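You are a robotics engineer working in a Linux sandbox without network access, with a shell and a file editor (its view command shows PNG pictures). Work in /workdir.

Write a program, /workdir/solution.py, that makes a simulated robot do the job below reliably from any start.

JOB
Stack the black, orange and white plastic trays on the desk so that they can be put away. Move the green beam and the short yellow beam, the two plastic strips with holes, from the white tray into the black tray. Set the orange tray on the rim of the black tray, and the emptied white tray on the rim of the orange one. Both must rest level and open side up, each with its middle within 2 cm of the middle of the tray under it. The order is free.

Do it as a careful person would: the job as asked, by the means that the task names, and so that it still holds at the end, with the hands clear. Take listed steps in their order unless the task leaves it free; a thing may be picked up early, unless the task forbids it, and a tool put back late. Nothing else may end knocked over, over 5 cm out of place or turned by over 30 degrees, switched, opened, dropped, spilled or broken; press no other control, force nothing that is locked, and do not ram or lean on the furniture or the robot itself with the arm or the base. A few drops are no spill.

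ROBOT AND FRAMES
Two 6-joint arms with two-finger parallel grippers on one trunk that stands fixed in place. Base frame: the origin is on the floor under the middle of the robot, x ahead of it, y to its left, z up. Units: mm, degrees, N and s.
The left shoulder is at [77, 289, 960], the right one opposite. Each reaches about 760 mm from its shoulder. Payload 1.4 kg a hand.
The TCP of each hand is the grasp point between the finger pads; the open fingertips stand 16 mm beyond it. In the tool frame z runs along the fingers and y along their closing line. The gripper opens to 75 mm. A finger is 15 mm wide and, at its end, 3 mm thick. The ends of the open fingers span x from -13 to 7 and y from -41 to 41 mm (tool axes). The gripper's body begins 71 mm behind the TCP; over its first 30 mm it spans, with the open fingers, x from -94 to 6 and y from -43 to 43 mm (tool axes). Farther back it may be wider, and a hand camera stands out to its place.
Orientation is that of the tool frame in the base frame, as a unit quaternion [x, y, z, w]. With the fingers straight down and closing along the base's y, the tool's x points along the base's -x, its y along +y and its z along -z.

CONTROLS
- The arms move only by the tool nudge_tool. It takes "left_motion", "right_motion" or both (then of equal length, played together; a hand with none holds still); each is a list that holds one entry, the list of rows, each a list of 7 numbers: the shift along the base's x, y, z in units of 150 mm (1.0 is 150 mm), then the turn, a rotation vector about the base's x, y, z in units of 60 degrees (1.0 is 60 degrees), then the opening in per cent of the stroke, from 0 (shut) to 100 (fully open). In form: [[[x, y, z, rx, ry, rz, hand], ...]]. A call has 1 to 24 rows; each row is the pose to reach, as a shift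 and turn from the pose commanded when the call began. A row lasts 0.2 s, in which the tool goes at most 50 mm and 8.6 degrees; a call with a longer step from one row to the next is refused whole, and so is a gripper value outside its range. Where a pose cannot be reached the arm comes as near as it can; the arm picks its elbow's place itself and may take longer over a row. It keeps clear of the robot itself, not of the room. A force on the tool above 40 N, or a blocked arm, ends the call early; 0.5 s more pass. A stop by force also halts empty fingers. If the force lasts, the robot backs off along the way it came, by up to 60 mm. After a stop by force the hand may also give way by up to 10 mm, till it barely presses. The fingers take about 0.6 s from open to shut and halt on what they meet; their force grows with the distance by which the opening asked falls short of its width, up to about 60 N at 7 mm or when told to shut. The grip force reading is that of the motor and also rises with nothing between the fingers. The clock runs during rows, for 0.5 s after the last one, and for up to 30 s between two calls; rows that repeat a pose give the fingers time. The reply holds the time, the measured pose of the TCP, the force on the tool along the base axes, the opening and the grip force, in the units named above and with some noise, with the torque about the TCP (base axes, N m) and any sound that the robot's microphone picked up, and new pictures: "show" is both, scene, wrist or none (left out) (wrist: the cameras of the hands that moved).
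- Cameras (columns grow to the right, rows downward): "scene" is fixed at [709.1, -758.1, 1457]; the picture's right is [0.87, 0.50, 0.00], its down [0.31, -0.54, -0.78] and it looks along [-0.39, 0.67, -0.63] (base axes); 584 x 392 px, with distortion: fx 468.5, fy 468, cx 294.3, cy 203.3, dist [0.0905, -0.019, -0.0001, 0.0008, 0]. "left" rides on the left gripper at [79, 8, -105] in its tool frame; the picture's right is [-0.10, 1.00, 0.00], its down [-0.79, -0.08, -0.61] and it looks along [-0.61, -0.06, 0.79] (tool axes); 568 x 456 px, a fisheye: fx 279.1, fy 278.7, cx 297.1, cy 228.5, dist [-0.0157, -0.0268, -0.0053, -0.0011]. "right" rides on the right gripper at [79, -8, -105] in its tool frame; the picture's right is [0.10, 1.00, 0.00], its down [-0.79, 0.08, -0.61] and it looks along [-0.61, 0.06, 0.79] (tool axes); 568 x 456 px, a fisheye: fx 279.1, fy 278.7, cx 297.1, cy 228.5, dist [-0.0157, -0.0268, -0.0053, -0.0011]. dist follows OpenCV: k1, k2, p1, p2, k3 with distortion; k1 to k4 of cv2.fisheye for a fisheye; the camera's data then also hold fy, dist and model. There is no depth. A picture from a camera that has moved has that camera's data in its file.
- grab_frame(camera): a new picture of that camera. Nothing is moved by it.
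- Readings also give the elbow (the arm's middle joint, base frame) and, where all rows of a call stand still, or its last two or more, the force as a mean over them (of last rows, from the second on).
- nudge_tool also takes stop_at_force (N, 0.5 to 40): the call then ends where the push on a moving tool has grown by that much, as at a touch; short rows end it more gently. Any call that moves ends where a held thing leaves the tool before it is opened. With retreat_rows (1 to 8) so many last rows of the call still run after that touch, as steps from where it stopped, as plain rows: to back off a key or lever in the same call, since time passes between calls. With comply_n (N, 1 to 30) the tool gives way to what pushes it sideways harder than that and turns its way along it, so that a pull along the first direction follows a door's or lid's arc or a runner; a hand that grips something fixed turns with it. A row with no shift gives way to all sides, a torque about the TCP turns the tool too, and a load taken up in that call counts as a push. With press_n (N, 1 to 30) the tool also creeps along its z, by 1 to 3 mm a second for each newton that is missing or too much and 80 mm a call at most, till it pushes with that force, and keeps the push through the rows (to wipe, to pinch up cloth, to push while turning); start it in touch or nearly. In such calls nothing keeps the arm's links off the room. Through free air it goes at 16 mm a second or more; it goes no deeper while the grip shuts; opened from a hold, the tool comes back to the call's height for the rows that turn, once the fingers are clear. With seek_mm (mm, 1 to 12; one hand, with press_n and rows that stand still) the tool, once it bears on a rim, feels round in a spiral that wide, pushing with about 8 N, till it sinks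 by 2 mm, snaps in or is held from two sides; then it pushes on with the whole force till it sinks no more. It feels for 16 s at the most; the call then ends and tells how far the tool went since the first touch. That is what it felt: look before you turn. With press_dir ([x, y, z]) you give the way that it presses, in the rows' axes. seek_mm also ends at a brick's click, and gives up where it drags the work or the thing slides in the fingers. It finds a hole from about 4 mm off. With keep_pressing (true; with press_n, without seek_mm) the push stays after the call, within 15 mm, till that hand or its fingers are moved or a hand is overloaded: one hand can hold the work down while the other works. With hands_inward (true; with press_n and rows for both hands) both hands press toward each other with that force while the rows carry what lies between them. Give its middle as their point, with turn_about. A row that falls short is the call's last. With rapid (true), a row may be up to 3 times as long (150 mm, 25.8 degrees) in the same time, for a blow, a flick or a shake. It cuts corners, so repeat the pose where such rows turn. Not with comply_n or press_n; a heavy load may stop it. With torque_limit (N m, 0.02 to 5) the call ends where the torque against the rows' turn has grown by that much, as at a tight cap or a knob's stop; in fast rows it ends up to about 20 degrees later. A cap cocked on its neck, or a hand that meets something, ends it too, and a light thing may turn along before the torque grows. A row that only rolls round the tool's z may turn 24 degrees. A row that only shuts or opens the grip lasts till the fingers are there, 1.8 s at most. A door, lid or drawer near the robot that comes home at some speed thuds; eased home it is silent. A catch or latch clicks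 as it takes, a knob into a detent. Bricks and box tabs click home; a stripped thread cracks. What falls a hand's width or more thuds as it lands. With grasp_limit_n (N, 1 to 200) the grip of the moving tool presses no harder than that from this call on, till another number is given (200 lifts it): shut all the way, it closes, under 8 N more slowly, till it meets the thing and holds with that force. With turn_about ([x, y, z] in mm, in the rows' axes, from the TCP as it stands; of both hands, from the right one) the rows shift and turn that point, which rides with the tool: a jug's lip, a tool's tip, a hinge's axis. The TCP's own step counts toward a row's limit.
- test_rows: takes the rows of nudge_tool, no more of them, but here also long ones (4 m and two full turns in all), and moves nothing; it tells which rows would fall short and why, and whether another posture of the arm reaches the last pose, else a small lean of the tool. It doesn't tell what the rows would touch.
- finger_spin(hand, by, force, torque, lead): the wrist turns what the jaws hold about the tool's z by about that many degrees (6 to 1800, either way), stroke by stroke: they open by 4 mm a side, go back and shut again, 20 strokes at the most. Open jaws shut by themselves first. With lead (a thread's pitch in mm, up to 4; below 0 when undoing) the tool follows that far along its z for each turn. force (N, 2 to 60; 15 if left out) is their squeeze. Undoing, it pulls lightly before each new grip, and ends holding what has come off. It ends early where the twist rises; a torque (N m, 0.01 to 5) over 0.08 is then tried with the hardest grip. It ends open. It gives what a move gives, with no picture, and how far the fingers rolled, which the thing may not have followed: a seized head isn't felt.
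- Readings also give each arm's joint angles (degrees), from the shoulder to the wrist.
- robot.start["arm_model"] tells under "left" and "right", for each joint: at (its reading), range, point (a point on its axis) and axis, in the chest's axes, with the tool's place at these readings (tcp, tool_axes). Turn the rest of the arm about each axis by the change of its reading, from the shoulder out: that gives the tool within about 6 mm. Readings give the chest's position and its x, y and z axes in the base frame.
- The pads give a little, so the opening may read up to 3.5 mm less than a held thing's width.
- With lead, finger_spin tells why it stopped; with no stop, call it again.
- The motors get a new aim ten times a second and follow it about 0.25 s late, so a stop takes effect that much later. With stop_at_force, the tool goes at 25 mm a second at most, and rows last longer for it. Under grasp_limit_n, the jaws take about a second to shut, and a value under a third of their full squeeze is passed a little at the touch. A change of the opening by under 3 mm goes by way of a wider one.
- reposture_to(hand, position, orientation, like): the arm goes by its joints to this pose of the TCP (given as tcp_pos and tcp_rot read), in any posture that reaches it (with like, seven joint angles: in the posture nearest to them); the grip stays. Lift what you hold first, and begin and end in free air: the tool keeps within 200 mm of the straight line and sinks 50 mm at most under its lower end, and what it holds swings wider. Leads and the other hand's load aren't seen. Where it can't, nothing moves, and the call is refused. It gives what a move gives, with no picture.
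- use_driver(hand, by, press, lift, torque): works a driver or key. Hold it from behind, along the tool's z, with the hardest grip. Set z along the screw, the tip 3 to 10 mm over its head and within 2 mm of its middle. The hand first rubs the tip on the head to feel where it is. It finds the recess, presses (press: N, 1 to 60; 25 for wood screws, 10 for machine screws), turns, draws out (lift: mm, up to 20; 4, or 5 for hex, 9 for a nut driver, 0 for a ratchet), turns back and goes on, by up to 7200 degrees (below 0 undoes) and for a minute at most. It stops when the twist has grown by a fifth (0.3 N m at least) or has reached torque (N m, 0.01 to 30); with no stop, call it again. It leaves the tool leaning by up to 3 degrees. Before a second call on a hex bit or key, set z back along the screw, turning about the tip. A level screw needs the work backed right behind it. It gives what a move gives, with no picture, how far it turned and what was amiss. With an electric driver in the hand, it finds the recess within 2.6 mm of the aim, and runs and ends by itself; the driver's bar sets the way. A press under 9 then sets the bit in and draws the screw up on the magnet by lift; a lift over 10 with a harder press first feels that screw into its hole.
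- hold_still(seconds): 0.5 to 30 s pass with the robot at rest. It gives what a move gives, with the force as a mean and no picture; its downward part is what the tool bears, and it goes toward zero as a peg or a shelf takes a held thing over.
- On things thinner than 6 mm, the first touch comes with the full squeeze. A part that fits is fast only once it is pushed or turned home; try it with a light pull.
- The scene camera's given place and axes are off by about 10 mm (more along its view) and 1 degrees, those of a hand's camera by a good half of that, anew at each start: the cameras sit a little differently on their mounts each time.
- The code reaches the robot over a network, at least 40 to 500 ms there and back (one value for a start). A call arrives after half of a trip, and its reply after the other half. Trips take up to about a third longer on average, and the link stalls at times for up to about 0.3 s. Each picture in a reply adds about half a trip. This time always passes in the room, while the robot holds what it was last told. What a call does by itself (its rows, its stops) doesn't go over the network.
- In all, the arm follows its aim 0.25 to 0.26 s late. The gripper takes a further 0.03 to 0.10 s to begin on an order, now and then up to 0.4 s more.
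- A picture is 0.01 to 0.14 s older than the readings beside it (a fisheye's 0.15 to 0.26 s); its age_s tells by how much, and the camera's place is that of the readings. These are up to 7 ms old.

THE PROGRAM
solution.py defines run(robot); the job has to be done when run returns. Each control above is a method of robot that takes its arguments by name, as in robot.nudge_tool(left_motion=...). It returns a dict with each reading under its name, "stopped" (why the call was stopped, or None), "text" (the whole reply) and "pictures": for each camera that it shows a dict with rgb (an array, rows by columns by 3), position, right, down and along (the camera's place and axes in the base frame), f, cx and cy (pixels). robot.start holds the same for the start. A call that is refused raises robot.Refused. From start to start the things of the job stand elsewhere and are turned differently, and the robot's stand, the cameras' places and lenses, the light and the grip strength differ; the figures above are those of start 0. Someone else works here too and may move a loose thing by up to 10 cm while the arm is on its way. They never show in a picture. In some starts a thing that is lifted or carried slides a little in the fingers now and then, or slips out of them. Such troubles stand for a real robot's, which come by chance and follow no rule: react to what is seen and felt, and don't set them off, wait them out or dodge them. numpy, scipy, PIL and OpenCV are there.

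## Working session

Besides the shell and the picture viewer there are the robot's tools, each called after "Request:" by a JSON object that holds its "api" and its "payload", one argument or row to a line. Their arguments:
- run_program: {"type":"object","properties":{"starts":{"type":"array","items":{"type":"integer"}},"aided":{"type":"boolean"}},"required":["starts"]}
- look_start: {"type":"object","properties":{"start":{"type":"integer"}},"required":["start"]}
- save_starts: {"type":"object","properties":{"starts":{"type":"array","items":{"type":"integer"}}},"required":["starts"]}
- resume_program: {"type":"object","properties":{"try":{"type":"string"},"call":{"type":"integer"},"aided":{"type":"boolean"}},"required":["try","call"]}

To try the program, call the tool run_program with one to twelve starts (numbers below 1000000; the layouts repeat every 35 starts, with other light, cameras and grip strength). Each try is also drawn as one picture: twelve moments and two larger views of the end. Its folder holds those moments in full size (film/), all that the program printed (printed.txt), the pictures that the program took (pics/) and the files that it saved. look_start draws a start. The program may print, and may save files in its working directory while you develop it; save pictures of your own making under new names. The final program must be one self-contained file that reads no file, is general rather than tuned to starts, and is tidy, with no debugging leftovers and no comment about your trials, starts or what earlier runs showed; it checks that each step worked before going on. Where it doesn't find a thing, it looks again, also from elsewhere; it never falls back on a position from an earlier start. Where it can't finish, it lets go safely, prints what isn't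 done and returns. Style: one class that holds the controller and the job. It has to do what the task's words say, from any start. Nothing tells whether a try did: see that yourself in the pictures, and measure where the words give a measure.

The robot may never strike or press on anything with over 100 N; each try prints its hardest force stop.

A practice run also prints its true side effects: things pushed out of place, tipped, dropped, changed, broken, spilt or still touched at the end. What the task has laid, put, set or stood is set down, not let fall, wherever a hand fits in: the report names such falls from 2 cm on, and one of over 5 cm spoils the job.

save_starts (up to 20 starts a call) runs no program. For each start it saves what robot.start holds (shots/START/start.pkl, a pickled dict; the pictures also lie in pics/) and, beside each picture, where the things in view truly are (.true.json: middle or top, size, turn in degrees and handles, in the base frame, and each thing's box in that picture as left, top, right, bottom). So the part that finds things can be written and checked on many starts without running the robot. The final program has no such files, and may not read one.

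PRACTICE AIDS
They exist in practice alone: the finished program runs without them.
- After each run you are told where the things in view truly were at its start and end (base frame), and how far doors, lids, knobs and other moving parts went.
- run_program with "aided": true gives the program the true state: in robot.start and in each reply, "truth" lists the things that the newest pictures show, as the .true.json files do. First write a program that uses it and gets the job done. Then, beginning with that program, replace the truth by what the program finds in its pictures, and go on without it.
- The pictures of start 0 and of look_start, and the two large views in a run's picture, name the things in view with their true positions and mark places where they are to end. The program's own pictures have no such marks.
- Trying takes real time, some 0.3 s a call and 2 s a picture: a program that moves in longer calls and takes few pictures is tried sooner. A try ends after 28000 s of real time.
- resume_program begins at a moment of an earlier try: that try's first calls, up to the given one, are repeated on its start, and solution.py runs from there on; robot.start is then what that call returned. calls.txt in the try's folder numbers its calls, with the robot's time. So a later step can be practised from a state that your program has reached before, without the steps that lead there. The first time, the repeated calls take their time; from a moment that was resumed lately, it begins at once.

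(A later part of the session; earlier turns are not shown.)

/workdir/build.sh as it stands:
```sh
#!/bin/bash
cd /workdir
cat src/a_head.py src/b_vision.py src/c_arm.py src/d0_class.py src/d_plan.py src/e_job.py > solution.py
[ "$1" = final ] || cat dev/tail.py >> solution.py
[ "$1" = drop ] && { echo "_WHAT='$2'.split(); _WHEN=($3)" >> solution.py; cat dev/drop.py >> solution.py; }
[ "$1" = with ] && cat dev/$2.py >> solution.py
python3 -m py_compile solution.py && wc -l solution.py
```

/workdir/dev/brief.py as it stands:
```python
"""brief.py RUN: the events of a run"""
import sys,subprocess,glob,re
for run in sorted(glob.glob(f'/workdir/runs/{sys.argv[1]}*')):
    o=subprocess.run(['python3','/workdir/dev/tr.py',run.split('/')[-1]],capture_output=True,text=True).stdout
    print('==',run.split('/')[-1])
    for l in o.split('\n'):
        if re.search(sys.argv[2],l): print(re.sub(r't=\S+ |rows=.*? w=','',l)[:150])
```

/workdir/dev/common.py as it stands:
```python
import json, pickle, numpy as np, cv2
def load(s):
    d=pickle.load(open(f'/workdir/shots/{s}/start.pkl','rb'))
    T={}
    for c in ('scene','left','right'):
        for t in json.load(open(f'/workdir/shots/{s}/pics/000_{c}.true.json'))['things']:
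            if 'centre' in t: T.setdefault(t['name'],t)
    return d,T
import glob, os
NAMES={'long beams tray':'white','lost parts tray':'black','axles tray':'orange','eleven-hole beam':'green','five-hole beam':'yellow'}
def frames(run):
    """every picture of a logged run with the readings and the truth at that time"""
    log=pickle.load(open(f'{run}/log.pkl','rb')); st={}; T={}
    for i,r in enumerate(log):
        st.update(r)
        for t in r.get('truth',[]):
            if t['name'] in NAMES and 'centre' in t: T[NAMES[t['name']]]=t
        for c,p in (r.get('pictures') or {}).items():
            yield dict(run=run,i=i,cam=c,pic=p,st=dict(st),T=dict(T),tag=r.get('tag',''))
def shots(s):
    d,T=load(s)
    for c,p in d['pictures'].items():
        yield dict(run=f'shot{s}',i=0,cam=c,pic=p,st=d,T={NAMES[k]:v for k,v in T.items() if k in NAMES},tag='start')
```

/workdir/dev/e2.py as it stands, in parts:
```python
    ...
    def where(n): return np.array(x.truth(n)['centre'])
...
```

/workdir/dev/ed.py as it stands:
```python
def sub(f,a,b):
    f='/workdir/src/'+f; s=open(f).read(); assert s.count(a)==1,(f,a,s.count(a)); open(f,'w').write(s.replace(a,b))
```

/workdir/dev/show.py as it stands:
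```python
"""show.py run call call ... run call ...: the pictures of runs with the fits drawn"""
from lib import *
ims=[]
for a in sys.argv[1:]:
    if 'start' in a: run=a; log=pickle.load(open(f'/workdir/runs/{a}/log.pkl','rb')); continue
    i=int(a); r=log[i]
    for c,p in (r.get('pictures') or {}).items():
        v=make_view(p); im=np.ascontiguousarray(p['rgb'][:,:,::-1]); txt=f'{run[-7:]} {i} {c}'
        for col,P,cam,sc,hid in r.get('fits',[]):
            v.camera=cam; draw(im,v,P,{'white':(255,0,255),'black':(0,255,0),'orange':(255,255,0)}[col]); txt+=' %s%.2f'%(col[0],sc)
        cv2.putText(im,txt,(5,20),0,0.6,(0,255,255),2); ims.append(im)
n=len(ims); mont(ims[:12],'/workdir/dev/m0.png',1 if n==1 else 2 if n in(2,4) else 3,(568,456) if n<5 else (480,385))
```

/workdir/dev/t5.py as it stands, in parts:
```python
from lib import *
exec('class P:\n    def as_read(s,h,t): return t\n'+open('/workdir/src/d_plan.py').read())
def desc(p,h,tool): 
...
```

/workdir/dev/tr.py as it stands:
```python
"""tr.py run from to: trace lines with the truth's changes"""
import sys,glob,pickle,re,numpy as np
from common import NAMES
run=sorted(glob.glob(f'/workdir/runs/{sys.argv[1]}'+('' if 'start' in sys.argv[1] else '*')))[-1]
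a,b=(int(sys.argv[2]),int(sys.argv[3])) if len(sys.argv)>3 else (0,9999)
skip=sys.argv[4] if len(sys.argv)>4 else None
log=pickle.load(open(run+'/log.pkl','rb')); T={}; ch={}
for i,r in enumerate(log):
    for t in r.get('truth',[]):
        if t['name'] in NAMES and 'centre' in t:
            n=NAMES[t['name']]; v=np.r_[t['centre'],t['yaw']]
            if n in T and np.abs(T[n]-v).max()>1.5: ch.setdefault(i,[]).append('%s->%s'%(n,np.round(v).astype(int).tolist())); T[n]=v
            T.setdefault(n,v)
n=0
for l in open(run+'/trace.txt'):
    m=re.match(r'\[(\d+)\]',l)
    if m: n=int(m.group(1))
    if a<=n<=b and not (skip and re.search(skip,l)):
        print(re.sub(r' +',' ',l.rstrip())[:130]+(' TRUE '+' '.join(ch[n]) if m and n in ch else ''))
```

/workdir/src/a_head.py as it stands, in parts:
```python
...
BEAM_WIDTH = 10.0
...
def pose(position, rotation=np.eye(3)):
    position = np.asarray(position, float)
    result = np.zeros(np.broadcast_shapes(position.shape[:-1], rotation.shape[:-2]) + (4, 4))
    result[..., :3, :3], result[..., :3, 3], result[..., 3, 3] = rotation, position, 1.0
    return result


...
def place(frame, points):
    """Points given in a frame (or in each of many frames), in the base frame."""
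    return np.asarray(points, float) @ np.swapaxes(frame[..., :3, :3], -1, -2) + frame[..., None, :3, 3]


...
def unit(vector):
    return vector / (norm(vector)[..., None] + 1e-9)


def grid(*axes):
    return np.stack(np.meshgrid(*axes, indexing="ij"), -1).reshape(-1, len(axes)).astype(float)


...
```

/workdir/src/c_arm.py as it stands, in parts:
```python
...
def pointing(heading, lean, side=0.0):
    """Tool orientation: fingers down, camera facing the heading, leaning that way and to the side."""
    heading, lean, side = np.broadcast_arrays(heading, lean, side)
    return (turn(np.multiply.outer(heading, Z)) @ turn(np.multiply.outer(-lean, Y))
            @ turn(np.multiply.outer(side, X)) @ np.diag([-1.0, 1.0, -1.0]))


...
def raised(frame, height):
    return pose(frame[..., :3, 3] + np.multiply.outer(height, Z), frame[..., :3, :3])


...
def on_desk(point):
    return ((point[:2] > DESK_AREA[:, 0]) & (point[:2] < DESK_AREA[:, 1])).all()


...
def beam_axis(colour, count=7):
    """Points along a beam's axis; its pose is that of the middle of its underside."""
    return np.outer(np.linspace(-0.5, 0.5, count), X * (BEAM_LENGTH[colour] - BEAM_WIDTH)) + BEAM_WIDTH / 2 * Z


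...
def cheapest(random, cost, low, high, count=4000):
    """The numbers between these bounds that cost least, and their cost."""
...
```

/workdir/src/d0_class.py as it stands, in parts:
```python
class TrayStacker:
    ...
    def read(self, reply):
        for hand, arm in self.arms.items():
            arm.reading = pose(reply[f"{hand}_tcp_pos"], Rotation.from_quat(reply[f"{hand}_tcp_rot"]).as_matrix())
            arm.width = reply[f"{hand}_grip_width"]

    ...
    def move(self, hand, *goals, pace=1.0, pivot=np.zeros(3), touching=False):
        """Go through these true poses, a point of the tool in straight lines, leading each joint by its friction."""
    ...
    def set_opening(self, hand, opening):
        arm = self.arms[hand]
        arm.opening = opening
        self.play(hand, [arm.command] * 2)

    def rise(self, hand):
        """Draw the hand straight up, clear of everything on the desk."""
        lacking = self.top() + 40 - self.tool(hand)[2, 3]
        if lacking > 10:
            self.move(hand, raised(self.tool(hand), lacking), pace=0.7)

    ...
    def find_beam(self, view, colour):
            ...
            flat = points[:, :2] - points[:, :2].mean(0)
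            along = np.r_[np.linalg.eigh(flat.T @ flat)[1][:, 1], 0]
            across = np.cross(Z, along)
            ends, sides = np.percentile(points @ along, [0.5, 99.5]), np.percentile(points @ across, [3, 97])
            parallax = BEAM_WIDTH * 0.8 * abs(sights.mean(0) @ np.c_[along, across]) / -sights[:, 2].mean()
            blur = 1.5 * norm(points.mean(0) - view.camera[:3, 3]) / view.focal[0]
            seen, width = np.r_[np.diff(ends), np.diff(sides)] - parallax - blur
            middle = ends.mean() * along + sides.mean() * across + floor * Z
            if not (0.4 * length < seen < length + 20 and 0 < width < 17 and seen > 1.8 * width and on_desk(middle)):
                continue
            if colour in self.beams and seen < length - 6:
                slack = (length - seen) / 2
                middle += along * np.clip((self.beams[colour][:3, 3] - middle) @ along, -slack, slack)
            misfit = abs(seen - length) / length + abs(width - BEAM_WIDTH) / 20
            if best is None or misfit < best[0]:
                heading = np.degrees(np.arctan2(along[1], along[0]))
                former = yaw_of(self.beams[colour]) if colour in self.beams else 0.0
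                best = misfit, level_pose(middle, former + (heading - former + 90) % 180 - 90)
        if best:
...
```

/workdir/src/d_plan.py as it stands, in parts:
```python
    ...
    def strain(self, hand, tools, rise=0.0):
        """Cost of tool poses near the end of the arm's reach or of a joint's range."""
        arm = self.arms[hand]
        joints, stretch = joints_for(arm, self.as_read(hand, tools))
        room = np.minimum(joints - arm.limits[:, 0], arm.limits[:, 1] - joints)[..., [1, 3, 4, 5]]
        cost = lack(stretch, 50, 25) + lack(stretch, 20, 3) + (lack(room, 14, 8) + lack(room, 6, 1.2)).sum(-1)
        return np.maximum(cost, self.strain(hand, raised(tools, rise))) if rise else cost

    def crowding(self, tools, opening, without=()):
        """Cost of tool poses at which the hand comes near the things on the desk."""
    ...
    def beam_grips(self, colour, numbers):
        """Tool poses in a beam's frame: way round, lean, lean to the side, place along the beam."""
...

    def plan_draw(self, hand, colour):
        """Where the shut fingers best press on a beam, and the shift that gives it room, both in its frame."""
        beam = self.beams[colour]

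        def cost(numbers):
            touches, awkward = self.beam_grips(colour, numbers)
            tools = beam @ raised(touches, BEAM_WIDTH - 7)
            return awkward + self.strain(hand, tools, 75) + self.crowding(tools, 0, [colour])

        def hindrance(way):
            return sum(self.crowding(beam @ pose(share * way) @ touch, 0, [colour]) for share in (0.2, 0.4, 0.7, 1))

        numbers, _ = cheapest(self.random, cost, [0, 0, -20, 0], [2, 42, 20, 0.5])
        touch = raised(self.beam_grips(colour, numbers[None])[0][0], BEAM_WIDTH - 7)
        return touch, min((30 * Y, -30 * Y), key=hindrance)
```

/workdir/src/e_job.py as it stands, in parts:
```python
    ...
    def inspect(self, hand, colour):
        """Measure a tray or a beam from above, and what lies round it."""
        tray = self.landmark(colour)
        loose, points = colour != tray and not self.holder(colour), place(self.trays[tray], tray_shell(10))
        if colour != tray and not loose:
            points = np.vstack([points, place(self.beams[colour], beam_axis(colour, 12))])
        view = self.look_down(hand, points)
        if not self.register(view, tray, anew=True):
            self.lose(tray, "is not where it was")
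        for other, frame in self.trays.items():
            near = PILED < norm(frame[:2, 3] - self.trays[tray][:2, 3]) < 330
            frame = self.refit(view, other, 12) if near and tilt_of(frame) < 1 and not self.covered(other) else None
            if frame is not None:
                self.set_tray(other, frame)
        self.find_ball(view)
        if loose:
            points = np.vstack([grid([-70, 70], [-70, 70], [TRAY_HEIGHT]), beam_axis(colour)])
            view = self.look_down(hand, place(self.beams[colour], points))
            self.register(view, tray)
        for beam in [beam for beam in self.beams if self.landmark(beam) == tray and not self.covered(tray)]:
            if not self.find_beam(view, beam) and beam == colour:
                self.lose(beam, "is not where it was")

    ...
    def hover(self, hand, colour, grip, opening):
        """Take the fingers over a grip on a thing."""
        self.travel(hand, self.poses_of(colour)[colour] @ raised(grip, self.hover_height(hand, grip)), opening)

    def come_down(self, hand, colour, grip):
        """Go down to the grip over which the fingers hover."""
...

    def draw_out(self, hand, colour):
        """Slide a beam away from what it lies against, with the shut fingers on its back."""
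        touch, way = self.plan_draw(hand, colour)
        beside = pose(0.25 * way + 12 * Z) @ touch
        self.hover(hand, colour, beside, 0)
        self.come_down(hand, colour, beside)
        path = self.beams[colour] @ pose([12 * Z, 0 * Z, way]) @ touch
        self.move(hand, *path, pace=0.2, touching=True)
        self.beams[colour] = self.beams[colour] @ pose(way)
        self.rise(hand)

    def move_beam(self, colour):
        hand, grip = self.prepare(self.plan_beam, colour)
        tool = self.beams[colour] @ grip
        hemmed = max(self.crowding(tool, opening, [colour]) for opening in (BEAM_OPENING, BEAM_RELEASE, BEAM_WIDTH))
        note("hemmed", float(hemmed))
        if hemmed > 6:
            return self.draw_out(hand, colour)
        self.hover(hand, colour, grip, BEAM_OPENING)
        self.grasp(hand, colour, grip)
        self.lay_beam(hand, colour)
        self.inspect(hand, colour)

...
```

Request:
{"api": "run_program", "payload": {
  "starts": [29],
  "aided": true
}}

```text
start 29: the program ran to its end; ended at 601 s after 204 calls; force stops 0; side effects: none; picture: runs/016_start29/film.png
truly, at the start (base frame, mm): eleven-hole beam middle [600.0, -230.0, 749.0], turned -90.0 degrees; lost parts tray top [586.0, -9.0, 743.0], turned -150.0 degrees; five-hole beam middle [555.0, -230.0, 749.0], turned -90.0 degrees; axles tray middle [636.0, 273.0, 760.0], turned -90.0 degrees; lost parts tray middle [586.0, -9.0, 760.0], turned -150.0 degrees; long beams tray middle [580.0, -230.0, 760.0], turned -90.0 degrees; main keyboard first control key middle [487.0, -519.0, 757.0], slid to -0.0 (shut 0.0, open 4.0); main keyboard first system key middle [493.0, -542.0, 757.0], slid to -0.0 (shut 0.0, open 4.0); main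 keyboard first alt key middle [500.0, -565.0, 757.0], slid to -0.0 (shut 0.0, open 4.0); main keyboard first shift key middle [508.0, -523.0, 757.0], slid to -0.0 (shut 0.0, open 4.0); main keyboard letter z key middle [516.0, -553.0, 757.0], slid to -0.0 (shut 0.0, open 4.0); main keyboard letter x key middle [521.0, -571.0, 757.0], slid to -0.0 (shut 0.0, open 4.0); main keyboard caps lock key middle [525.0, -514.0, 757.0], slid to -0.0 (shut 0.0, open 4.0); main keyboard letter a key middle [532.0, -539.0, 757.0], slid to -0.0 (shut 0.0, open 4.0); main keyboard letter c key middle [527.0, -590.0, 757.0], slid to -0.0 (shut 0.0, open 4.0); main keyboard letter s key middle [537.0, -557.0, 757.0], slid to -0.0 (shut 0.0, open 4.0)
truly, at the end (base frame, mm): eleven-hole beam middle [564.0, -6.0, 749.0], turned -156.0 degrees; lost parts tray top [586.0, -9.0, 743.0], turned -150.0 degrees; five-hole beam middle [549.0, -226.0, 749.0], turned -93.0 degrees; axles tray middle [636.0, 273.0, 760.0], turned -90.0 degrees; lost parts tray middle [586.0, -9.0, 760.0], turned -150.0 degrees; long beams tray middle [604.0, -227.0, 760.0], turned -93.0 degrees; main keyboard first control key middle [487.0, -519.0, 757.0], slid to -0.0 (shut 0.0, open 4.0); main keyboard first shift key middle [508.0, -523.0, 757.0], slid to -0.0 (shut 0.0, open 4.0); main keyboard first system key middle [493.0, -542.0, 757.0], slid to -0.0 (shut 0.0, open 4.0); main keyboard caps lock key middle [525.0, -514.0, 757.0], slid to -0.0 (shut 0.0, open 4.0); main keyboard tab key middle [542.0, -506.0, 757.0], slid to -0.0 (shut 0.0, open 4.0); main keyboard grave key middle [559.0, -496.0, 757.0], slid to -0.0 (shut 0.0, open 4.0); main keyboard first alt key middle [500.0, -565.0, 757.0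], slid to -0.0 (shut 0.0, open 4.0); main keyboard letter z key middle [516.0, -553.0, 757.0], slid to -0.0 (shut 0.0, open 4.0); main keyboard letter a key middle [532.0, -539.0, 757.0], slid to -0.0 (shut 0.0, open 4.0); main keyboard letter q key middle [549.0, -529.0, 757.0], slid to -0.0 (shut 0.0, open 4.0)
truly, parts that move: main keyboard first control key slides from 0 (shut) to 4 (open) mm: -0 at the start, -0 to -0 on the way, -0 at the end; main keyboard first system key slides from 0 (shut) to 4 (open) mm: -0 at the start, -0 to -0 on the way, -0 at the end; main keyboard first alt key slides from 0 (shut) to 4 (open) mm: -0 at the start, -0 to -0 on the way, -0 at the end; main keyboard first shift key slides from 0 (shut) to 4 (open) mm: -0 at the start, -0 to -0 on the way, -0 at the end; main keyboard letter z key slides from 0 (shut) to 4 (open) mm: -0 at the start, -0 to -0 on the way, -0 at the end; main keyboard letter x key slides from 0 (shut) to 4 (open) mm: -0 at the start, -0 to -0 on the way, -0 at the end; main keyboard caps lock key slides from 0 (shut) to 4 (open) mm: -0 at the start, -0 to -0 on the way, -0 at the end; main keyboard letter a key slides from 0 (shut) to 4 (open) mm: -0 at the start, -0 to -0 on the way, -0 at the end
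the yellow beam is not where it was [56]
the yellow beam is not where it was [63]
the yellow beam is not where it was [70]
the yellow beam is not where it was [77]
the yellow beam is not where it was [84]
the yellow beam is not where it was [91]
the yellow beam is not where it was [98]
the yellow beam is not where it was [105]
the yellow beam is not where it was [112]
the yellow beam is not where it was [119]
the yellow beam is not where it was [126]
the yellow beam is not where it was [133]
the yellow beam is not where it was [140]
the yellow beam is not where it was [147]
the yellow beam is not where it was [154]
the yellow beam is not where it was [161]
the yellow beam is not where it was [168]
the yellow beam is not where it was [175]
the yellow beam is not where it was [182]
the yellow beam is not where it was [189]
the yellow beam is not where it was [196]
the yellow beam is not where it was [203]
the yellow beam is not in the black tray; the orange tray is not on the black one; the white tray is not on the orange one [204]
```

```bash
cd /workdir/dev; python3 tr.py 016_start29 44 64 "ball|fit|register" | sed 's/rows=[0-9]* //g; s/t=[0-9.]* //g' | cut -c1-170; python3 show.py 016_start29 56 59 61 63
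```

```text
[44] right p=[533.0, -249.7, 886.9] F=[5.1, -0.1, -1.2] w=75.1
 miss [-1.1 0.3 -0.5 0.1 0.4 -0.1] ang [47.6 16.7 0. ]
[45] look right
 beam yellow True [ 533. -224. 744. -93.]
 plan right yellow [11.8 -0. 19.5] [180. 24.5 -0.2] 6.20
 hemmed 15.77
 plan draw right yellow [ 0.2 1.4 21.9] [ 0. -0. -7.2] [ 0. 30. 0.]
[46] right p=[537.2, -237.8, 855.5] F=[-14.0, -1.4, -1.9] w=0.2
[47] right p=[541.2, -224.4, 827.3] F=[5.8, -0.1, -0.2] w=0.2
 miss [ 0.7 -0.2 -0. -0.1 -0.2 -0.2] ang [-93. -0. -7.2]
[48] look right
 beam yellow True [ 528.7 -226.1 744. -92.9]
[49] right p=[534.8, -229.8, 792.6] F=[0.3, 0.4, 0.9] w=0.2
 miss [ 0.3 1.3 2.6 0.2 -0.4 0.5] ang [-92.9 -0. -7.2]
[50] look right
 beam yellow True [ 528.7 -226.1 744. -94.9]
[51] right p=[535.2, -228.1, 775.8] F=[-0.2, 0.7, 1.1] w=0.2
 miss [ 0.4 -0.7 -0.8 0.1 -0.1 -0.3] ang [-94.9 -0. -7.2]
[52] right p=[557.5, -230.0, 770.1] F=[-6.8, -0.2, 3.3] w=0.2 TRUE yellow->[551, -226, 751, -93] white->[604, -227, 760, -93]
 miss [ 0.5 -0.7 -7.1 -0.3 0. -0.2] ang [-94.9 -0. -7.2]
[53] right p=[571.3, -229.8, 816.7] F=[0.8, 0.1, -0.4] w=0.2 TRUE yellow->[549, -226, 749, -93]
 miss [-13.8 -0.2 12.5 -0.1 2.9 0. ] ang [-94.8 -0.3 -7.3]
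 plan left yellow [-16.8 -3. 19.8] [ 0. 42. 16.] 660.95
 plan right yellow [ 6.2 0. 19.5] [180. 26. 0.1] 3.08
[54] right p=[572.5, -230.0, 818.6] F=[0.8, 0.0, -1.7] w=0.2
 miss [-1.2 0.2 10.6 0. 0.3 0. ] ang [-94.8 -0.6 -4.4]
[55] right p=[519.7, -230.3, 891.6] F=[5.5, 0.4, -0.7] w=74.8
 miss [-0.8 -0.1 -4. -0.2 0.6 0.1] ang [-37.3 13.5 0. ]
[56] look right
 beam yellow False [ 577.8 -227.3 744. -94.7]
PRINT the yellow beam is not where it was
[57] right p=[331.5, -350.9, 926.6] F=[3.3, -0.7, 0.4] w=74.8
 miss [-1.5 0.9 0.5 0. 1.2 -0.1] ang [ 0. 10. 0.]
[58] right p=[460.5, -235.5, 943.1] F=[-7.2, -2.0, -2.5] w=74.8
 miss [ 1.4 -0.1 2.3 -0.2 -0.2 -0.4] ang [-25.4 5.2 -0. ]
[59] look right
 beam yellow False None
[60] right p=[554.1, -242.8, 865.7] F=[-6.8, 0.0, -0.9] w=74.8
 miss [ 1.3 0. -2. 0.2 -0.2 -0. ] ang [48.8 19.5 0. ]
[61] look right
 beam yellow True [ 553.9 -221.8 744. 87.5]
 plan left yellow [16.8 3. 19.8] [180. 42. 16.] 535.65
 plan right yellow [-8.5 0.2 19.5] [-0. 29.3 -0.9] 11.14
[62] right p=[561.3, -254.6, 897.6] F=[9.8, 0.7, 0.2] w=74.8
 miss [-0.8 -1.5 1.5 -0.1 0. -0. ] ang [28.7 22.9 0. ]
[63] look right
 beam yellow False [ 554.9 -225.4 744. 87.4]
PRINT the yellow beam is not where it was
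[64] right p=[331.7, -350.9, 931.0] F=[3.2, 0.1, 0.5] w=74.8
 miss [-1.7 0.9 -2.8 0.1 0.9 0. ] ang [ 0. 10. 0.]
```

View /workdir/dev/m0.png

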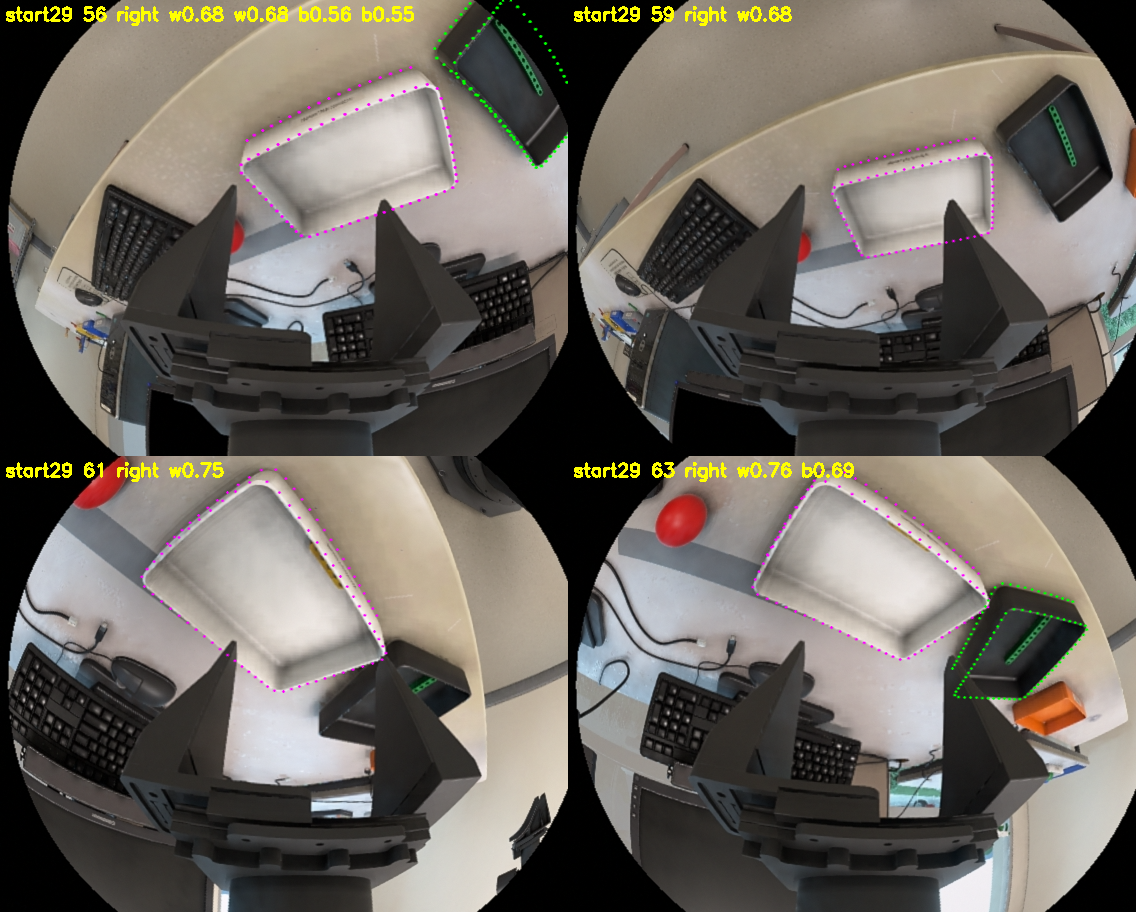

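```bash
cd /workdir/dev; python3 - <<'E'
from ed import sub
s=open('/workdir/src/d_plan.py').read(); s=s[:s.index('    def plan_draw')]
s+='''    def plan_draw(self, hand, colour):
        """Where the shut fingers best press on a beam, and the free side, to which they lean; both in its frame."""
        def touches(numbers):
            grips, awkward = self.beam_grips(colour, np.c_[numbers[:, :2], 13 * np.sign(numbers[:, 2]), numbers[:, 3]])
            return raised(grips, BEAM_WIDTH - 6), -unit(grips[:, :3, 2] * Y), awkward

        def cost(numbers):
            touch, free, awkward = touches(numbers)
            tools = [self.beams[colour] @ pose(way * free) @ touch for way in (3, 12, 24)]
            return awkward + self.strain(hand, tools[0], 75) + sum(self.crowding(tool, 0, [colour]) for tool in tools)

        numbers, _ = cheapest(self.random, cost, [0, 0, -1, 0], [2, 42, 1, 0.5])
        touch, free, _ = touches(numbers[None])
        return touch[0], free[0]

'''
open('/workdir/src/d_plan.py','w').write(s)
s=open('/workdir/src/e_job.py').read(); a=s.index('    def draw_out'); b=s.index('    def move_beam')
s=s[:a]+'''    def draw_out(self, hand, colour):
        """Free a beam that lies against something: press the shut fingers on its back and open them.

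        The lower finger drags the beam along, while the other one keeps a tray's wall from following."""
        touch, free = self.plan_draw(hand, colour)
        beside = pose(7 * free + 12 * Z) @ touch
        self.hover(hand, colour, beside, 0)
        self.come_down(hand, colour, beside)
        self.move(hand, *(self.beams[colour] @ raised(touch, [12, 0])), pace=0.25, touching=True)
        self.set_opening(hand, 36)
        self.beams[colour] = self.beams[colour] @ pose(18 * free)
        self.rise(hand)

'''+s[b:]
open('/workdir/src/e_job.py','w').write(s)
sub('d0_class.py','''and 0 < width < 17 and seen > 1.8 * width and on_desk(middle)):
                continue
''','''and -3 < width < 17 and seen > 1.8 * width and on_desk(middle)):
                continue
            if width < 6:                     # a wall hides its near side
                middle -= across * np.sign(sights.mean(0) @ across) * (BEAM_WIDTH - width) / 2
''')
sub('e_job.py','''place(self.beams[colour], beam_axis(colour, 12))])''','''place(self.beams[colour], beam_axis(colour, 20))])''')
E
cat t9.py | head -40; cd ..; ./build.sh with hem
```

```text
"""beam finder on all logged hand pictures, with the camera set by the best tray fit and the truth"""
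from lib import *
import os
exec(open('/workdir/src/d0_class.py').read())
res={'green':[],'yellow':[]}; bad=[]
for run in sorted(glob.glob('/workdir/runs/'+(sys.argv[1] if len(sys.argv)>1 else '00[5-9]')+'*')):
    if not os.path.exists(run+'/log.pkl'): continue
    log=pickle.load(open(run+'/log.pkl','rb')); T={}; st={}
    for i,r in enumerate(log):
        st.update(r)
        for t in r.get('truth',[]):
            if t['name'] in NAMES and 'centre' in t: T[NAMES[t['name']]]=t
        if not r.get('fits') or len(T)<5: continue
        cam,p=list(r['pictures'].items())[0]
        if cam=='scene' or st[cam+'_grip_width']<15 or T['orange']['centre'][2]>765: continue
        col,P,C,sc,hid=r['fits'][0]
        if sc<0.55 or col=='orange': continue
        tp=true_pose(T[col]); tp=level_pose(tp[:3,3],yaw_near(tp,P))
        v=make_view(p); v.camera=tp@np.linalg.inv(P)@C; v.hidden=np.unpackbits(hid).reshape(v.hidden.shape)
        S=TrayStacker.__new__(TrayStacker); S.trays={c:true_pose(T[c]) for c in TRAYS}
        for b in res:
            tb=true_pose(T[b]); ax=place(tb,beam_axis(b,11))
            vis=1-sample(v.hidden,project(v,ax),1.0).mean(); e_=v.camera[:3,3]; rim=ax+(e_-ax)*((780-ax[:,2])/(e_[2]-ax[:,2]))[:,None]; vis*=(outside_tray(into(tp,rim))<-4).all()
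            near=outside_tray(into(tp,tb[:3,3]))<0
            S.beams={}; ok=S.find_beam(v,b)
            e=norm(S.beams[b][:2,3]-tb[:2,3]) if ok else None
            if near and vis>0.95:
                res[b].append(e)
                if e is None or e>8: bad.append((run,i,b,e,v))
            elif ok and e>40: bad.append((run,i,b+' FALSE',e,v))
for b,e in res.items():
    f=np.array([x for x in e if x is not None]); print(b,len(e),'missed',len(e)-len(f),'err 50/90/max',np.percentile(f,[50,90,100]))
ims=[]
for run,i,b,e,v in bad:
    print(run[-11:],i,b,e and round(e))
    im=bgr(v,0); im[v.colours[b.split()[0]]]=(255,0,255); cv2.putText(im,f'{run[-7:]} {i} {b}',(5,20),0,0.7,(0,255,255),2); ims.append(im)
if ims: mont(ims[:12],'/workdir/dev/m0.png',4,(380,305))
1419 solution.py
```

```bash
cd /workdir/dev; python3 - <<'E'
from ed import sub
sub('e_job.py','''            points = np.vstack([points, place(self.beams[colour], beam_axis(colour, 20))])''','''            back = grid([-20, 0, 20], np.linspace(-5, 5, 8), [BEAM_WIDTH])
            points = np.vstack([points, place(self.beams[colour], back)])''')
E
cd ..; ./build.sh with hem; cd dev; python3 t9.py '01[0-3]' | tail -12
```

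```text
1420 solution.py
green 80 missed 0 err 50/90/max [1.4 3.3 4.8]
yellow 114 missed 0 err 50/90/max [0.6 1.8 8.5]
012_start16 43 yellow 8
```

Request:
{"api": "run_program", "payload": {
  "starts": [29,33],
  "aided": true
}}

```text
start 29: the program ran to its end; ended at 433 s after 147 calls; force stops 0; side effects: none; picture: runs/017_start29/film.png
truly, at the start (base frame, mm): eleven-hole beam middle [600.0, -230.0, 749.0], turned -90.0 degrees; lost parts tray top [586.0, -9.0, 743.0], turned -150.0 degrees; five-hole beam middle [555.0, -230.0, 749.0], turned -90.0 degrees; axles tray middle [636.0, 273.0, 760.0], turned -90.0 degrees; lost parts tray middle [586.0, -9.0, 760.0], turned -150.0 degrees; long beams tray middle [580.0, -230.0, 760.0], turned -90.0 degrees; main keyboard first control key middle [487.0, -519.0, 757.0], slid to -0.0 (shut 0.0, open 4.0); main keyboard first system key middle [493.0, -542.0, 757.0], slid to -0.0 (shut 0.0, open 4.0); main keyboard first alt key middle [500.0, -565.0, 757.0], slid to -0.0 (shut 0.0, open 4.0); main keyboard first shift key middle [508.0, -523.0, 757.0], slid to -0.0 (shut 0.0, open 4.0); main keyboard letter z key middle [516.0, -553.0, 757.0], slid to -0.0 (shut 0.0, open 4.0); main keyboard letter x key middle [521.0, -571.0, 757.0], slid to -0.0 (shut 0.0, open 4.0); main keyboard caps lock key middle [525.0, -514.0, 757.0], slid to -0.0 (shut 0.0, open 4.0); main keyboard letter a key middle [532.0, -539.0, 757.0], slid to -0.0 (shut 0.0, open 4.0); main keyboard letter c key middle [527.0, -590.0, 757.0], slid to -0.0 (shut 0.0, open 4.0); main keyboard letter s key middle [537.0, -557.0, 757.0], slid to -0.0 (shut 0.0, open 4.0)
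truly, at the end (base frame, mm): eleven-hole beam middle [564.0, -6.0, 749.0], turned -151.0 degrees; lost parts tray top [586.0, -9.0, 743.0], turned -150.0 degrees; five-hole beam middle [561.0, -53.0, 749.0], turned -156.0 degrees; axles tray middle [636.0, 273.0, 760.0], turned -90.0 degrees; lost parts tray middle [586.0, -9.0, 760.0], turned -150.0 degrees; long beams tray middle [536.0, -227.0, 760.0], turned -88.0 degrees; main keyboard first control key middle [487.0, -519.0, 757.0], slid to -0.0 (shut 0.0, open 4.0); main keyboard first shift key middle [508.0, -523.0, 757.0], slid to -0.0 (shut 0.0, open 4.0); main keyboard first system key middle [493.0, -542.0, 757.0], slid to -0.0 (shut 0.0, open 4.0); main keyboard caps lock key middle [525.0, -514.0, 757.0], slid to -0.0 (shut 0.0, open 4.0); main keyboard tab key middle [542.0, -506.0, 757.0], slid to -0.0 (shut 0.0, open 4.0); main keyboard grave key middle [559.0, -496.0, 757.0], slid to -0.0 (shut 0.0, open 4.0); main keyboard first alt key middle [500.0, -565.0, 757.0], slid to -0.0 (shut 0.0, open 4.0); main keyboard letter z key middle [516.0, -553.0, 757.0], slid to -0.0 (shut 0.0, open 4.0); main keyboard letter a key middle [532.0, -539.0, 757.0], slid to -0.0 (shut 0.0, open 4.0); main keyboard letter q key middle [549.0, -529.0, 757.0], slid to -0.0 (shut 0.0, open 4.0)
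truly, parts that move: main keyboard first control key slides from 0 (shut) to 4 (open) mm: -0 at the start, -0 to -0 on the way, -0 at the end; main keyboard first system key slides from 0 (shut) to 4 (open) mm: -0 at the start, -0 to -0 on the way, -0 at the end; main keyboard first alt key slides from 0 (shut) to 4 (open) mm: -0 at the start, -0 to -0 on the way, -0 at the end; main keyboard first shift key slides from 0 (shut) to 4 (open) mm: -0 at the start, -0 to -0 on the way, -0 at the end; main keyboard letter z key slides from 0 (shut) to 4 (open) mm: -0 at the start, -0 to -0 on the way, -0 at the end; main keyboard letter x key slides from 0 (shut) to 4 (open) mm: -0 at the start, -0 to -0 on the way, -0 at the end; main keyboard caps lock key slides from 0 (shut) to 4 (open) mm: -0 at the start, -0 to -0 on the way, -0 at the end; main keyboard letter a key slides from 0 (shut) to 4 (open) mm: -0 at the start, -0 to -0 on the way, -0 at the end
the yellow beam is not where it was [62]
the yellow beam is not where it was [94]
test over [146]
the orange tray is not on the black one; the white tray is not on the orange one [147]

start 33: the program ran to its end; ended at 232 s after 88 calls; force stops 0; side effects: none; picture: runs/017_start33/film.png
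truly, at the start (base frame, mm): eleven-hole beam middle [500.0, -230.0, 749.0], turned -90.0 degrees; lost parts tray top [572.0, 60.0, 743.0], turned -11.0 degrees; five-hole beam middle [455.0, -230.0, 749.0], turned -90.0 degrees; axles tray middle [567.0, 280.0, 760.0], turned -90.0 degrees; lost parts tray middle [572.0, 60.0, 760.0], turned -11.0 degrees; long beams tray middle [480.0, -230.0, 760.0], turned -90.0 degrees; main keyboard first control key middle [387.0, -519.0, 757.0], slid to -0.0 (shut 0.0, open 4.0); main keyboard first system key middle [393.0, -542.0, 757.0], slid to -0.0 (shut 0.0, open 4.0); main keyboard first shift key middle [408.0, -523.0, 757.0], slid to -0.0 (shut 0.0, open 4.0); main keyboard caps lock key middle [425.0, -513.0, 757.0], slid to -0.0 (shut 0.0, open 4.0); main keyboard first alt key middle [400.0, -565.0, 757.0], slid to -0.0 (shut 0.0, open 4.0); main keyboard letter z key middle [416.0, -553.0, 757.0], slid to -0.0 (shut 0.0, open 4.0); main keyboard tab key middle [442.0, -506.0, 757.0], slid to -0.0 (shut 0.0, open 4.0); main keyboard letter a key middle [432.0, -539.0, 757.0], slid to -0.0 (shut 0.0, open 4.0); main keyboard letter x key middle [421.0, -571.0, 757.0], slid to -0.0 (shut 0.0, open 4.0); main keyboard letter q key middle [449.0, -529.0, 757.0], slid to -0.0 (shut 0.0, open 4.0)
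truly, at the end (base frame, mm): eleven-hole beam middle [540.0, 61.0, 749.0], turned 32.0 degrees; lost parts tray top [572.0, 60.0, 743.0], turned -11.0 degrees; five-hole beam middle [530.0, 92.0, 749.0], turned -154.0 degrees; axles tray middle [567.0, 280.0, 760.0], turned -90.0 degrees; lost parts tray middle [572.0, 60.0, 760.0], turned -11.0 degrees; long beams tray middle [484.0, -235.0, 760.0], turned -89.0 degrees; main keyboard first control key middle [387.0, -519.0, 757.0], slid to -0.0 (shut 0.0, open 4.0); main keyboard caps lock key middle [425.0, -513.0, 757.0], slid to -0.0 (shut 0.0, open 4.0); main keyboard first shift key middle [408.0, -523.0, 757.0], slid to -0.0 (shut 0.0, open 4.0); main keyboard tab key middle [442.0, -506.0, 757.0], slid to -0.0 (shut 0.0, open 4.0); red ball middle [520.0, -418.0, 766.0], turned -90.0 degrees; main keyboard grave key middle [459.0, -496.0, 757.0], slid to -0.0 (shut 0.0, open 4.0); main keyboard first system key middle [393.0, -542.0, 757.0], slid to -0.0 (shut 0.0, open 4.0); main keyboard escape key middle [485.0, -489.0, 757.0], slid to -0.0 (shut 0.0, open 4.0); main keyboard digit one key middle [464.0, -514.0, 757.0], slid to -0.0 (shut 0.0, open 4.0); main keyboard letter a key middle [432.0, -539.0, 757.0], slid to -0.0 (shut 0.0, open 4.0)
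truly, parts that move: main keyboard first control key slides from 0 (shut) to 4 (open) mm: -0 at the start, -0 to -0 on the way, -0 at the end; main keyboard first system key slides from 0 (shut) to 4 (open) mm: -0 at the start, -0 to -0 on the way, -0 at the end; main keyboard first shift key slides from 0 (shut) to 4 (open) mm: -0 at the start, -0 to -0 on the way, -0 at the end; main keyboard caps lock key slides from 0 (shut) to 4 (open) mm: -0 at the start, -0 to -0 on the way, -0 at the end; main keyboard first alt key slides from 0 (shut) to 4 (open) mm: -0 at the start, -0 to -0 on the way, -0 at the end; main keyboard letter z key slides from 0 (shut) to 4 (open) mm: -0 at the start, -0 to -0 on the way, -0 at the end; main keyboard tab key slides from 0 (shut) to 4 (open) mm: -0 at the start, -0 to -0 on the way, -0 at the end; main keyboard letter a key slides from 0 (shut) to 4 (open) mm: -0 at the start, -0 to -0 on the way, -0 at the end
test over [87]
the orange tray is not on the black one; the white tray is not on the orange one [88]
```

```bash
cd /workdir/dev; python3 brief.py 017 "emmed|HEMMED|plan draw|w=3[56].*TRUE|PRINT" | cut -c1-130
```

```text
== 017_start29
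 HEMMED BY FORCE
 hemmed 0.00
 HEMMED BY FORCE
 hemmed 15.77
 plan draw right yellow [-1. -2.5 23.4] [180. -0. -13.] [-0. -1. 0.]
PRINT the yellow beam is not where it was
 hemmed 15.77
 plan draw right yellow [-1. -2.5 23.4] [180. -0. -13.] [-0. -1. 0.]
[76] right 35.8 TRUE yellow->[531, -231, 749, -89] white->[586, -230, 760, -89]
 hemmed 15.77
 plan draw right yellow [ 1. -2.5 23.4] [ 0. -0. 13.] [-0. -1. 0.]
[89] right 35.8 TRUE yellow->[506, -231, 749, -90] white->[562, -230, 760, -90]
PRINT the yellow beam is not where it was
 hemmed 15.70
 plan draw right yellow [ 3.1 2.5 24.7] [180. 22.3 13. ] [0. 1. 0.]
[114] right 35.9 TRUE yellow->[506, -230, 749, -88] white->[546, -227, 760, -87]
 hemmed 14.47
 plan draw right yellow [ 1. 2.5 23.4] [ 0. -0. -13.] [-0. 1. 0.]
[127] right 35.9 TRUE yellow->[520, -228, 749, -90] white->[538, -226, 760, -88]
[128] right 36.2 TRUE yellow->[518, -228, 749, -90] white->[536, -227, 760, -88]
 hemmed 0.00
PRINT test over
PRINT the orange tray is not on the black one; the white tray is not on the orange one
== 017_start33
 HEMMED BY FORCE
 hemmed 15.77
 plan draw right green [ 1. 2.5 23.4] [ 0. -0. -13.] [-0. 1. 0.]
[21] right 36.1 TRUE green->[524, -230, 749, -88] yellow->[478, -233, 749, -87] white->[502, -232, 760, -89]
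 hemmed 0.00
 HEMMED BY FORCE
 hemmed 14.75
 plan draw right yellow [ 0.6 -2.5 23.7] [ 0. 2.4 13. ] [-0. -1. 0.]
[65] right 35.6 TRUE yellow->[468, -235, 749, -88] white->[488, -235, 760, -89]
[66] right 35.9 TRUE yellow->[466, -235, 749, -89] white->[485, -235, 760, -89]
 hemmed 0.01
PRINT test over
PRINT the orange tray is not on the black one; the white tray is not on the orange one
```

```bash
cd /workdir/dev; python3 tr.py 017_start29 45 130 "ball|fit|register black|miss|look" | grep "beam y\|draw\|TRUE\|register white" | sed 's/rows=[0-9]* //g; s/t=[0-9.]* //g; s/twist.*//' | awk '/register/{r=$0;next} /beam/{print $0, substr(r,16)} !/beam/{print}' | cut -c1-150
```

```text
[45] right p=[547.1, -234.4, 764.9] F=[-6.6, 0.7, 1.4] w=0.1 TRUE yellow->[526, -230, 749, -90]
 beam yellow True [ 526.8 -229.2 744. -89.5]  True [ 583. -228.3 740. 90.7] 
 beam yellow True [ 528.8 -229.3 744. -88.9]  True [ 586. -228.1 740. 90.8] 
 plan draw right yellow [-1. -2.5 23.4] [180. -0. -13.] [-0. -1. 0.]
 beam yellow True [ 528.9 -230.1 744. -89. ]  True [ 586. -228.1 740. 91.1] 
 beam yellow True [ 528.9 -230. 744. -90.1]  True [ 586. -228.1 740. 90.9] 
[55] right p=[522.8, -230.9, 792.9] F=[-0.2, 0.8, 8.4] w=0.1 TRUE yellow->[531, -231, 749, -90] white->[588, -230, 760, -90]
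[56] right p=[536.9, -232.2, 792.0] F=[-3.8, -0.2, 10.1] w=0.1 TRUE yellow->[545, -231, 749, -90] white->[602, -231, 760, -90]
 beam yellow False [ 510.9 -229.9 744. -90.1]  True [ 603.5 -232.9 740. 90.5] 
 beam yellow False None  True [ 603.5 -232.9 740. 90.6] 
 beam yellow True [ 546.2 -231.7 744. -89.7]  True [ 603.5 -232.9 740. 90.3] 
 beam yellow True [ 546.2 -230.4 744. -88.6]  True [ 602.4 -229.7 740. 90.7] 
 plan draw right yellow [-1. -2.5 23.4] [180. -0. -13.] [-0. -1. 0.]
 beam yellow True [ 545.4 -231.1 744. -89.3]  True [ 602.4 -229.7 740. 90.7] 
 beam yellow True [ 545.6 -231. 744. -90.7]  True [ 602.4 -229.7 740. 90.6] 
[74] right p=[540.0, -231.8, 793.2] F=[-2.5, -0.1, 7.1] w=0.2 TRUE yellow->[547, -231, 749, -90] white->[604, -231, 760, -90]
[76] right p=[552.6, -230.4, 771.9] F=[0.7, 0.6, 3.3] w=35.8 TRUE yellow->[531, -231, 749, -89] white->[586, -230, 760, -89]
 beam yellow True [ 534.1 -233.3 744. -90.2]  True [ 587.7 -231.5 740. 90.8] 
 plan draw right yellow [ 1. -2.5 23.4] [ 0. -0. 13.] [-0. -1. 0.]
 beam yellow True [ 532.8 -234.7 744. -89.1]  True [ 587.7 -231.5 740. 90.8] 
 beam yellow True [ 533. -234.6 744. -88.8]  True [ 587.7 -231.5 740. 90.7] 
[89] right p=[534.4, -232.1, 767.0] F=[-2.4, 0.1, 2.0] w=35.8 TRUE yellow->[506, -231, 749, -90] white->[562, -230, 760, -90]
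 beam yellow False [ 514.9 -234.6 744. -89.2]  True [ 563.6 -228.3 740. 90.4] 
 beam yellow False None  True [ 563.6 -228.3 740. 90.6] 
 beam yellow True [ 507.1 -229.8 744. -89.4]  True [ 563.6 -228.3 740. 90.5] 
 beam yellow True [ 511.7 -230.5 744. -88.9]  True [ 566.3 -229.4 740. 90.6] 
 plan draw right yellow [ 3.1 2.5 24.7] [180. 22.3 13. ] [0. 1. 0.]
 beam yellow True [ 510. -229.9 744. -87.4]  True [ 566.3 -229.4 740. 91. ] 
 beam yellow True [ 510.2 -230.7 744. -87. ]  True [ 566.3 -229.4 740. 91. ] 
 beam yellow True [ 510. -230.4 744. -86.7]  True [ 566.3 -229.4 740. 91. ] 
 beam yellow True [ 510.2 -230.2 744. -86.6]  True [ 566.3 -229.4 740. 91. ] 
[114] right p=[507.8, -232.6, 775.0] F=[2.8, -0.6, 0.3] w=35.9 TRUE yellow->[506, -230, 749, -88] white->[546, -227, 760, -87]
 beam yellow True [ 505.8 -229.8 744. -89.1]  True [ 545.3 -227.7 740. 93.1] 
 plan draw right yellow [ 1. 2.5 23.4] [ 0. -0. -13.] [-0. 1. 0.]
 beam yellow True [ 504.9 -230.7 744. -89.2]  True [ 545.3 -227.7 740. 93. ] 
 beam yellow True [ 505.1 -230.6 744. -89.1]  True [ 545.3 -227.7 740. 93. ] 
 beam yellow True [ 504.8 -230.6 744. -92.1]  True [ 545.3 -227.7 740. 93.1] 
[127] right p=[501.3, -228.3, 773.7] F=[1.7, -0.8, 3.6] w=35.9 TRUE yellow->[520, -228, 749, -90] white->[538, -226, 760, -88]
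[128] right p=[499.8, -228.3, 828.2] F=[0.7, -0.5, -2.6] w=36.2 TRUE yellow->[518, -228, 749, -90] white->[536, -227, 760, -88]
 beam yellow True [ 521.6 -228.2 744. -89.1]  True [ 538.8 -226.7 740. 92.8] 
```

```bash
cd /workdir/dev; python3 - <<'E'
from ed import sub
s=open('/workdir/src/d_plan.py').read(); s=s[:s.index('    def plan_draw')]
s+='''    def plan_draw(self, hand, colour):
        """Where the shut fingers best press on a beam, and the free side, to which they lean; both in its frame."""
        def hindrance(side):
            tools = self.beams[colour] @ pose(np.outer([6, 12, 20], side) + 20 * Z, pointing(0, 0))
            return self.crowding(tools, 0, [colour]).sum()

        def touches(numbers):
            sides = numbers[:, 2] * np.where(numbers[:, 0] > 1, free[1], -free[1])
            grips, awkward = self.beam_grips(colour, np.c_[numbers[:, :2], sides, numbers[:, 3]])
            return raised(grips, BEAM_WIDTH - 6), awkward

        def cost(numbers):
            touch, awkward = touches(numbers)
            tools = self.beams[colour] @ pose(3 * free) @ touch
            return awkward + self.strain(hand, tools, 75) + self.crowding(tools, 0, [colour])

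        free = min((Y, -Y), key=hindrance)
        numbers, _ = cheapest(self.random, cost, [0, 0, 10, 0], [2, 42, 16, 0.5])
        return touches(numbers[None])[0][0], free

'''
open('/workdir/src/d_plan.py','w').write(s)
E
cd ..; ./build.sh with hem
```

```text
1425 solution.py
```

Request:
{"api": "run_program", "payload": {
  "starts": [29],
  "aided": true
}}

```text
start 29: the program ran to its end; ended at 230 s after 76 calls; force stops 0; side effects: none; picture: runs/018_start29/film.png
truly, at the start (base frame, mm): eleven-hole beam middle [600.0, -230.0, 749.0], turned -90.0 degrees; lost parts tray top [586.0, -9.0, 743.0], turned -150.0 degrees; five-hole beam middle [555.0, -230.0, 749.0], turned -90.0 degrees; axles tray middle [636.0, 273.0, 760.0], turned -90.0 degrees; lost parts tray middle [586.0, -9.0, 760.0], turned -150.0 degrees; long beams tray middle [580.0, -230.0, 760.0], turned -90.0 degrees; main keyboard first control key middle [487.0, -519.0, 757.0], slid to -0.0 (shut 0.0, open 4.0); main keyboard first system key middle [493.0, -542.0, 757.0], slid to -0.0 (shut 0.0, open 4.0); main keyboard first alt key middle [500.0, -565.0, 757.0], slid to -0.0 (shut 0.0, open 4.0); main keyboard first shift key middle [508.0, -523.0, 757.0], slid to -0.0 (shut 0.0, open 4.0); main keyboard letter z key middle [516.0, -553.0, 757.0], slid to -0.0 (shut 0.0, open 4.0); main keyboard letter x key middle [521.0, -571.0, 757.0], slid to -0.0 (shut 0.0, open 4.0); main keyboard caps lock key middle [525.0, -514.0, 757.0], slid to -0.0 (shut 0.0, open 4.0); main keyboard letter a key middle [532.0, -539.0, 757.0], slid to -0.0 (shut 0.0, open 4.0); main keyboard letter c key middle [527.0, -590.0, 757.0], slid to -0.0 (shut 0.0, open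 4.0); main keyboard letter s key middle [537.0, -557.0, 757.0], slid to -0.0 (shut 0.0, open 4.0)
truly, at the end (base frame, mm): eleven-hole beam middle [566.0, -14.0, 749.0], turned -159.0 degrees; lost parts tray top [586.0, -9.0, 743.0], turned -150.0 degrees; five-hole beam middle [555.0, -52.0, 749.0], turned -158.0 degrees; axles tray middle [636.0, 273.0, 760.0], turned -90.0 degrees; lost parts tray middle [586.0, -9.0, 760.0], turned -150.0 degrees; long beams tray middle [571.0, -231.0, 760.0], turned -95.0 degrees; main keyboard first control key middle [487.0, -519.0, 757.0], slid to -0.0 (shut 0.0, open 4.0); main keyboard first shift key middle [508.0, -523.0, 757.0], slid to -0.0 (shut 0.0, open 4.0); main keyboard first system key middle [493.0, -542.0, 757.0], slid to -0.0 (shut 0.0, open 4.0); main keyboard caps lock key middle [525.0, -514.0, 757.0], slid to -0.0 (shut 0.0, open 4.0); main keyboard tab key middle [542.0, -506.0, 757.0], slid to -0.0 (shut 0.0, open 4.0); main keyboard grave key middle [559.0, -496.0, 757.0], slid to -0.0 (shut 0.0, open 4.0); main keyboard first alt key middle [500.0, -565.0, 757.0], slid to -0.0 (shut 0.0, open 4.0); main keyboard letter z key middle [516.0, -553.0, 757.0], slid to -0.0 (shut 0.0, open 4.0); main keyboard letter a key middle [532.0, -539.0, 757.0], slid to -0.0 (shut 0.0, open 4.0); main keyboard letter q key middle [549.0, -529.0, 757.0], slid to -0.0 (shut 0.0, open 4.0)
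truly, parts that move: main keyboard first control key slides from 0 (shut) to 4 (open) mm: -0 at the start, -0 to -0 on the way, -0 at the end; main keyboard first system key slides from 0 (shut) to 4 (open) mm: -0 at the start, -0 to -0 on the way, -0 at the end; main keyboard first alt key slides from 0 (shut) to 4 (open) mm: -0 at the start, -0 to -0 on the way, -0 at the end; main keyboard first shift key slides from 0 (shut) to 4 (open) mm: -0 at the start, -0 to -0 on the way, -0 at the end; main keyboard letter z key slides from 0 (shut) to 4 (open) mm: -0 at the start, -0 to -0 on the way, -0 at the end; main keyboard letter x key slides from 0 (shut) to 4 (open) mm: -0 at the start, -0 to -0 on the way, -0 at the end; main keyboard caps lock key slides from 0 (shut) to 4 (open) mm: -0 at the start, -0 to -0 on the way, -0 at the end; main keyboard letter a key slides from 0 (shut) to 4 (open) mm: -0 at the start, -0 to -0 on the way, -0 at the end
test over [75]
the orange tray is not on the black one; the white tray is not on the orange one [76]
```

```bash
cd /workdir/dev; python3 brief.py 018 "emmed|HEMMED|plan draw|w=3[56].*TRUE|w=0.*TRUE|PRINT" | cut -c1-130; cd ..; ./build.sh drop "orange white" "0.15,1.0"
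```

```text
== 018_start29
[11] right 0.0 TRUE green->[602, -230, 749, -90] yellow->[557, -230, 749, -90] white->[582, -230, 760, -90]
 HEMMED BY FORCE
 hemmed 0.00
[41] right 0.1 TRUE yellow->[530, -230, 749, -93] white->[585, -230, 760, -91]
 HEMMED BY FORCE
 hemmed 15.77
 plan draw right yellow [ 1. 1.9 23.1] [ 0. -0. -10.] [0. 1. 0.]
[54] right 36.1 TRUE yellow->[552, -230, 749, -91] white->[572, -231, 760, -95]
 hemmed 0.05
PRINT test over
PRINT the orange tray is not on the black one; the white tray is not on the orange one
1427 solution.py
```

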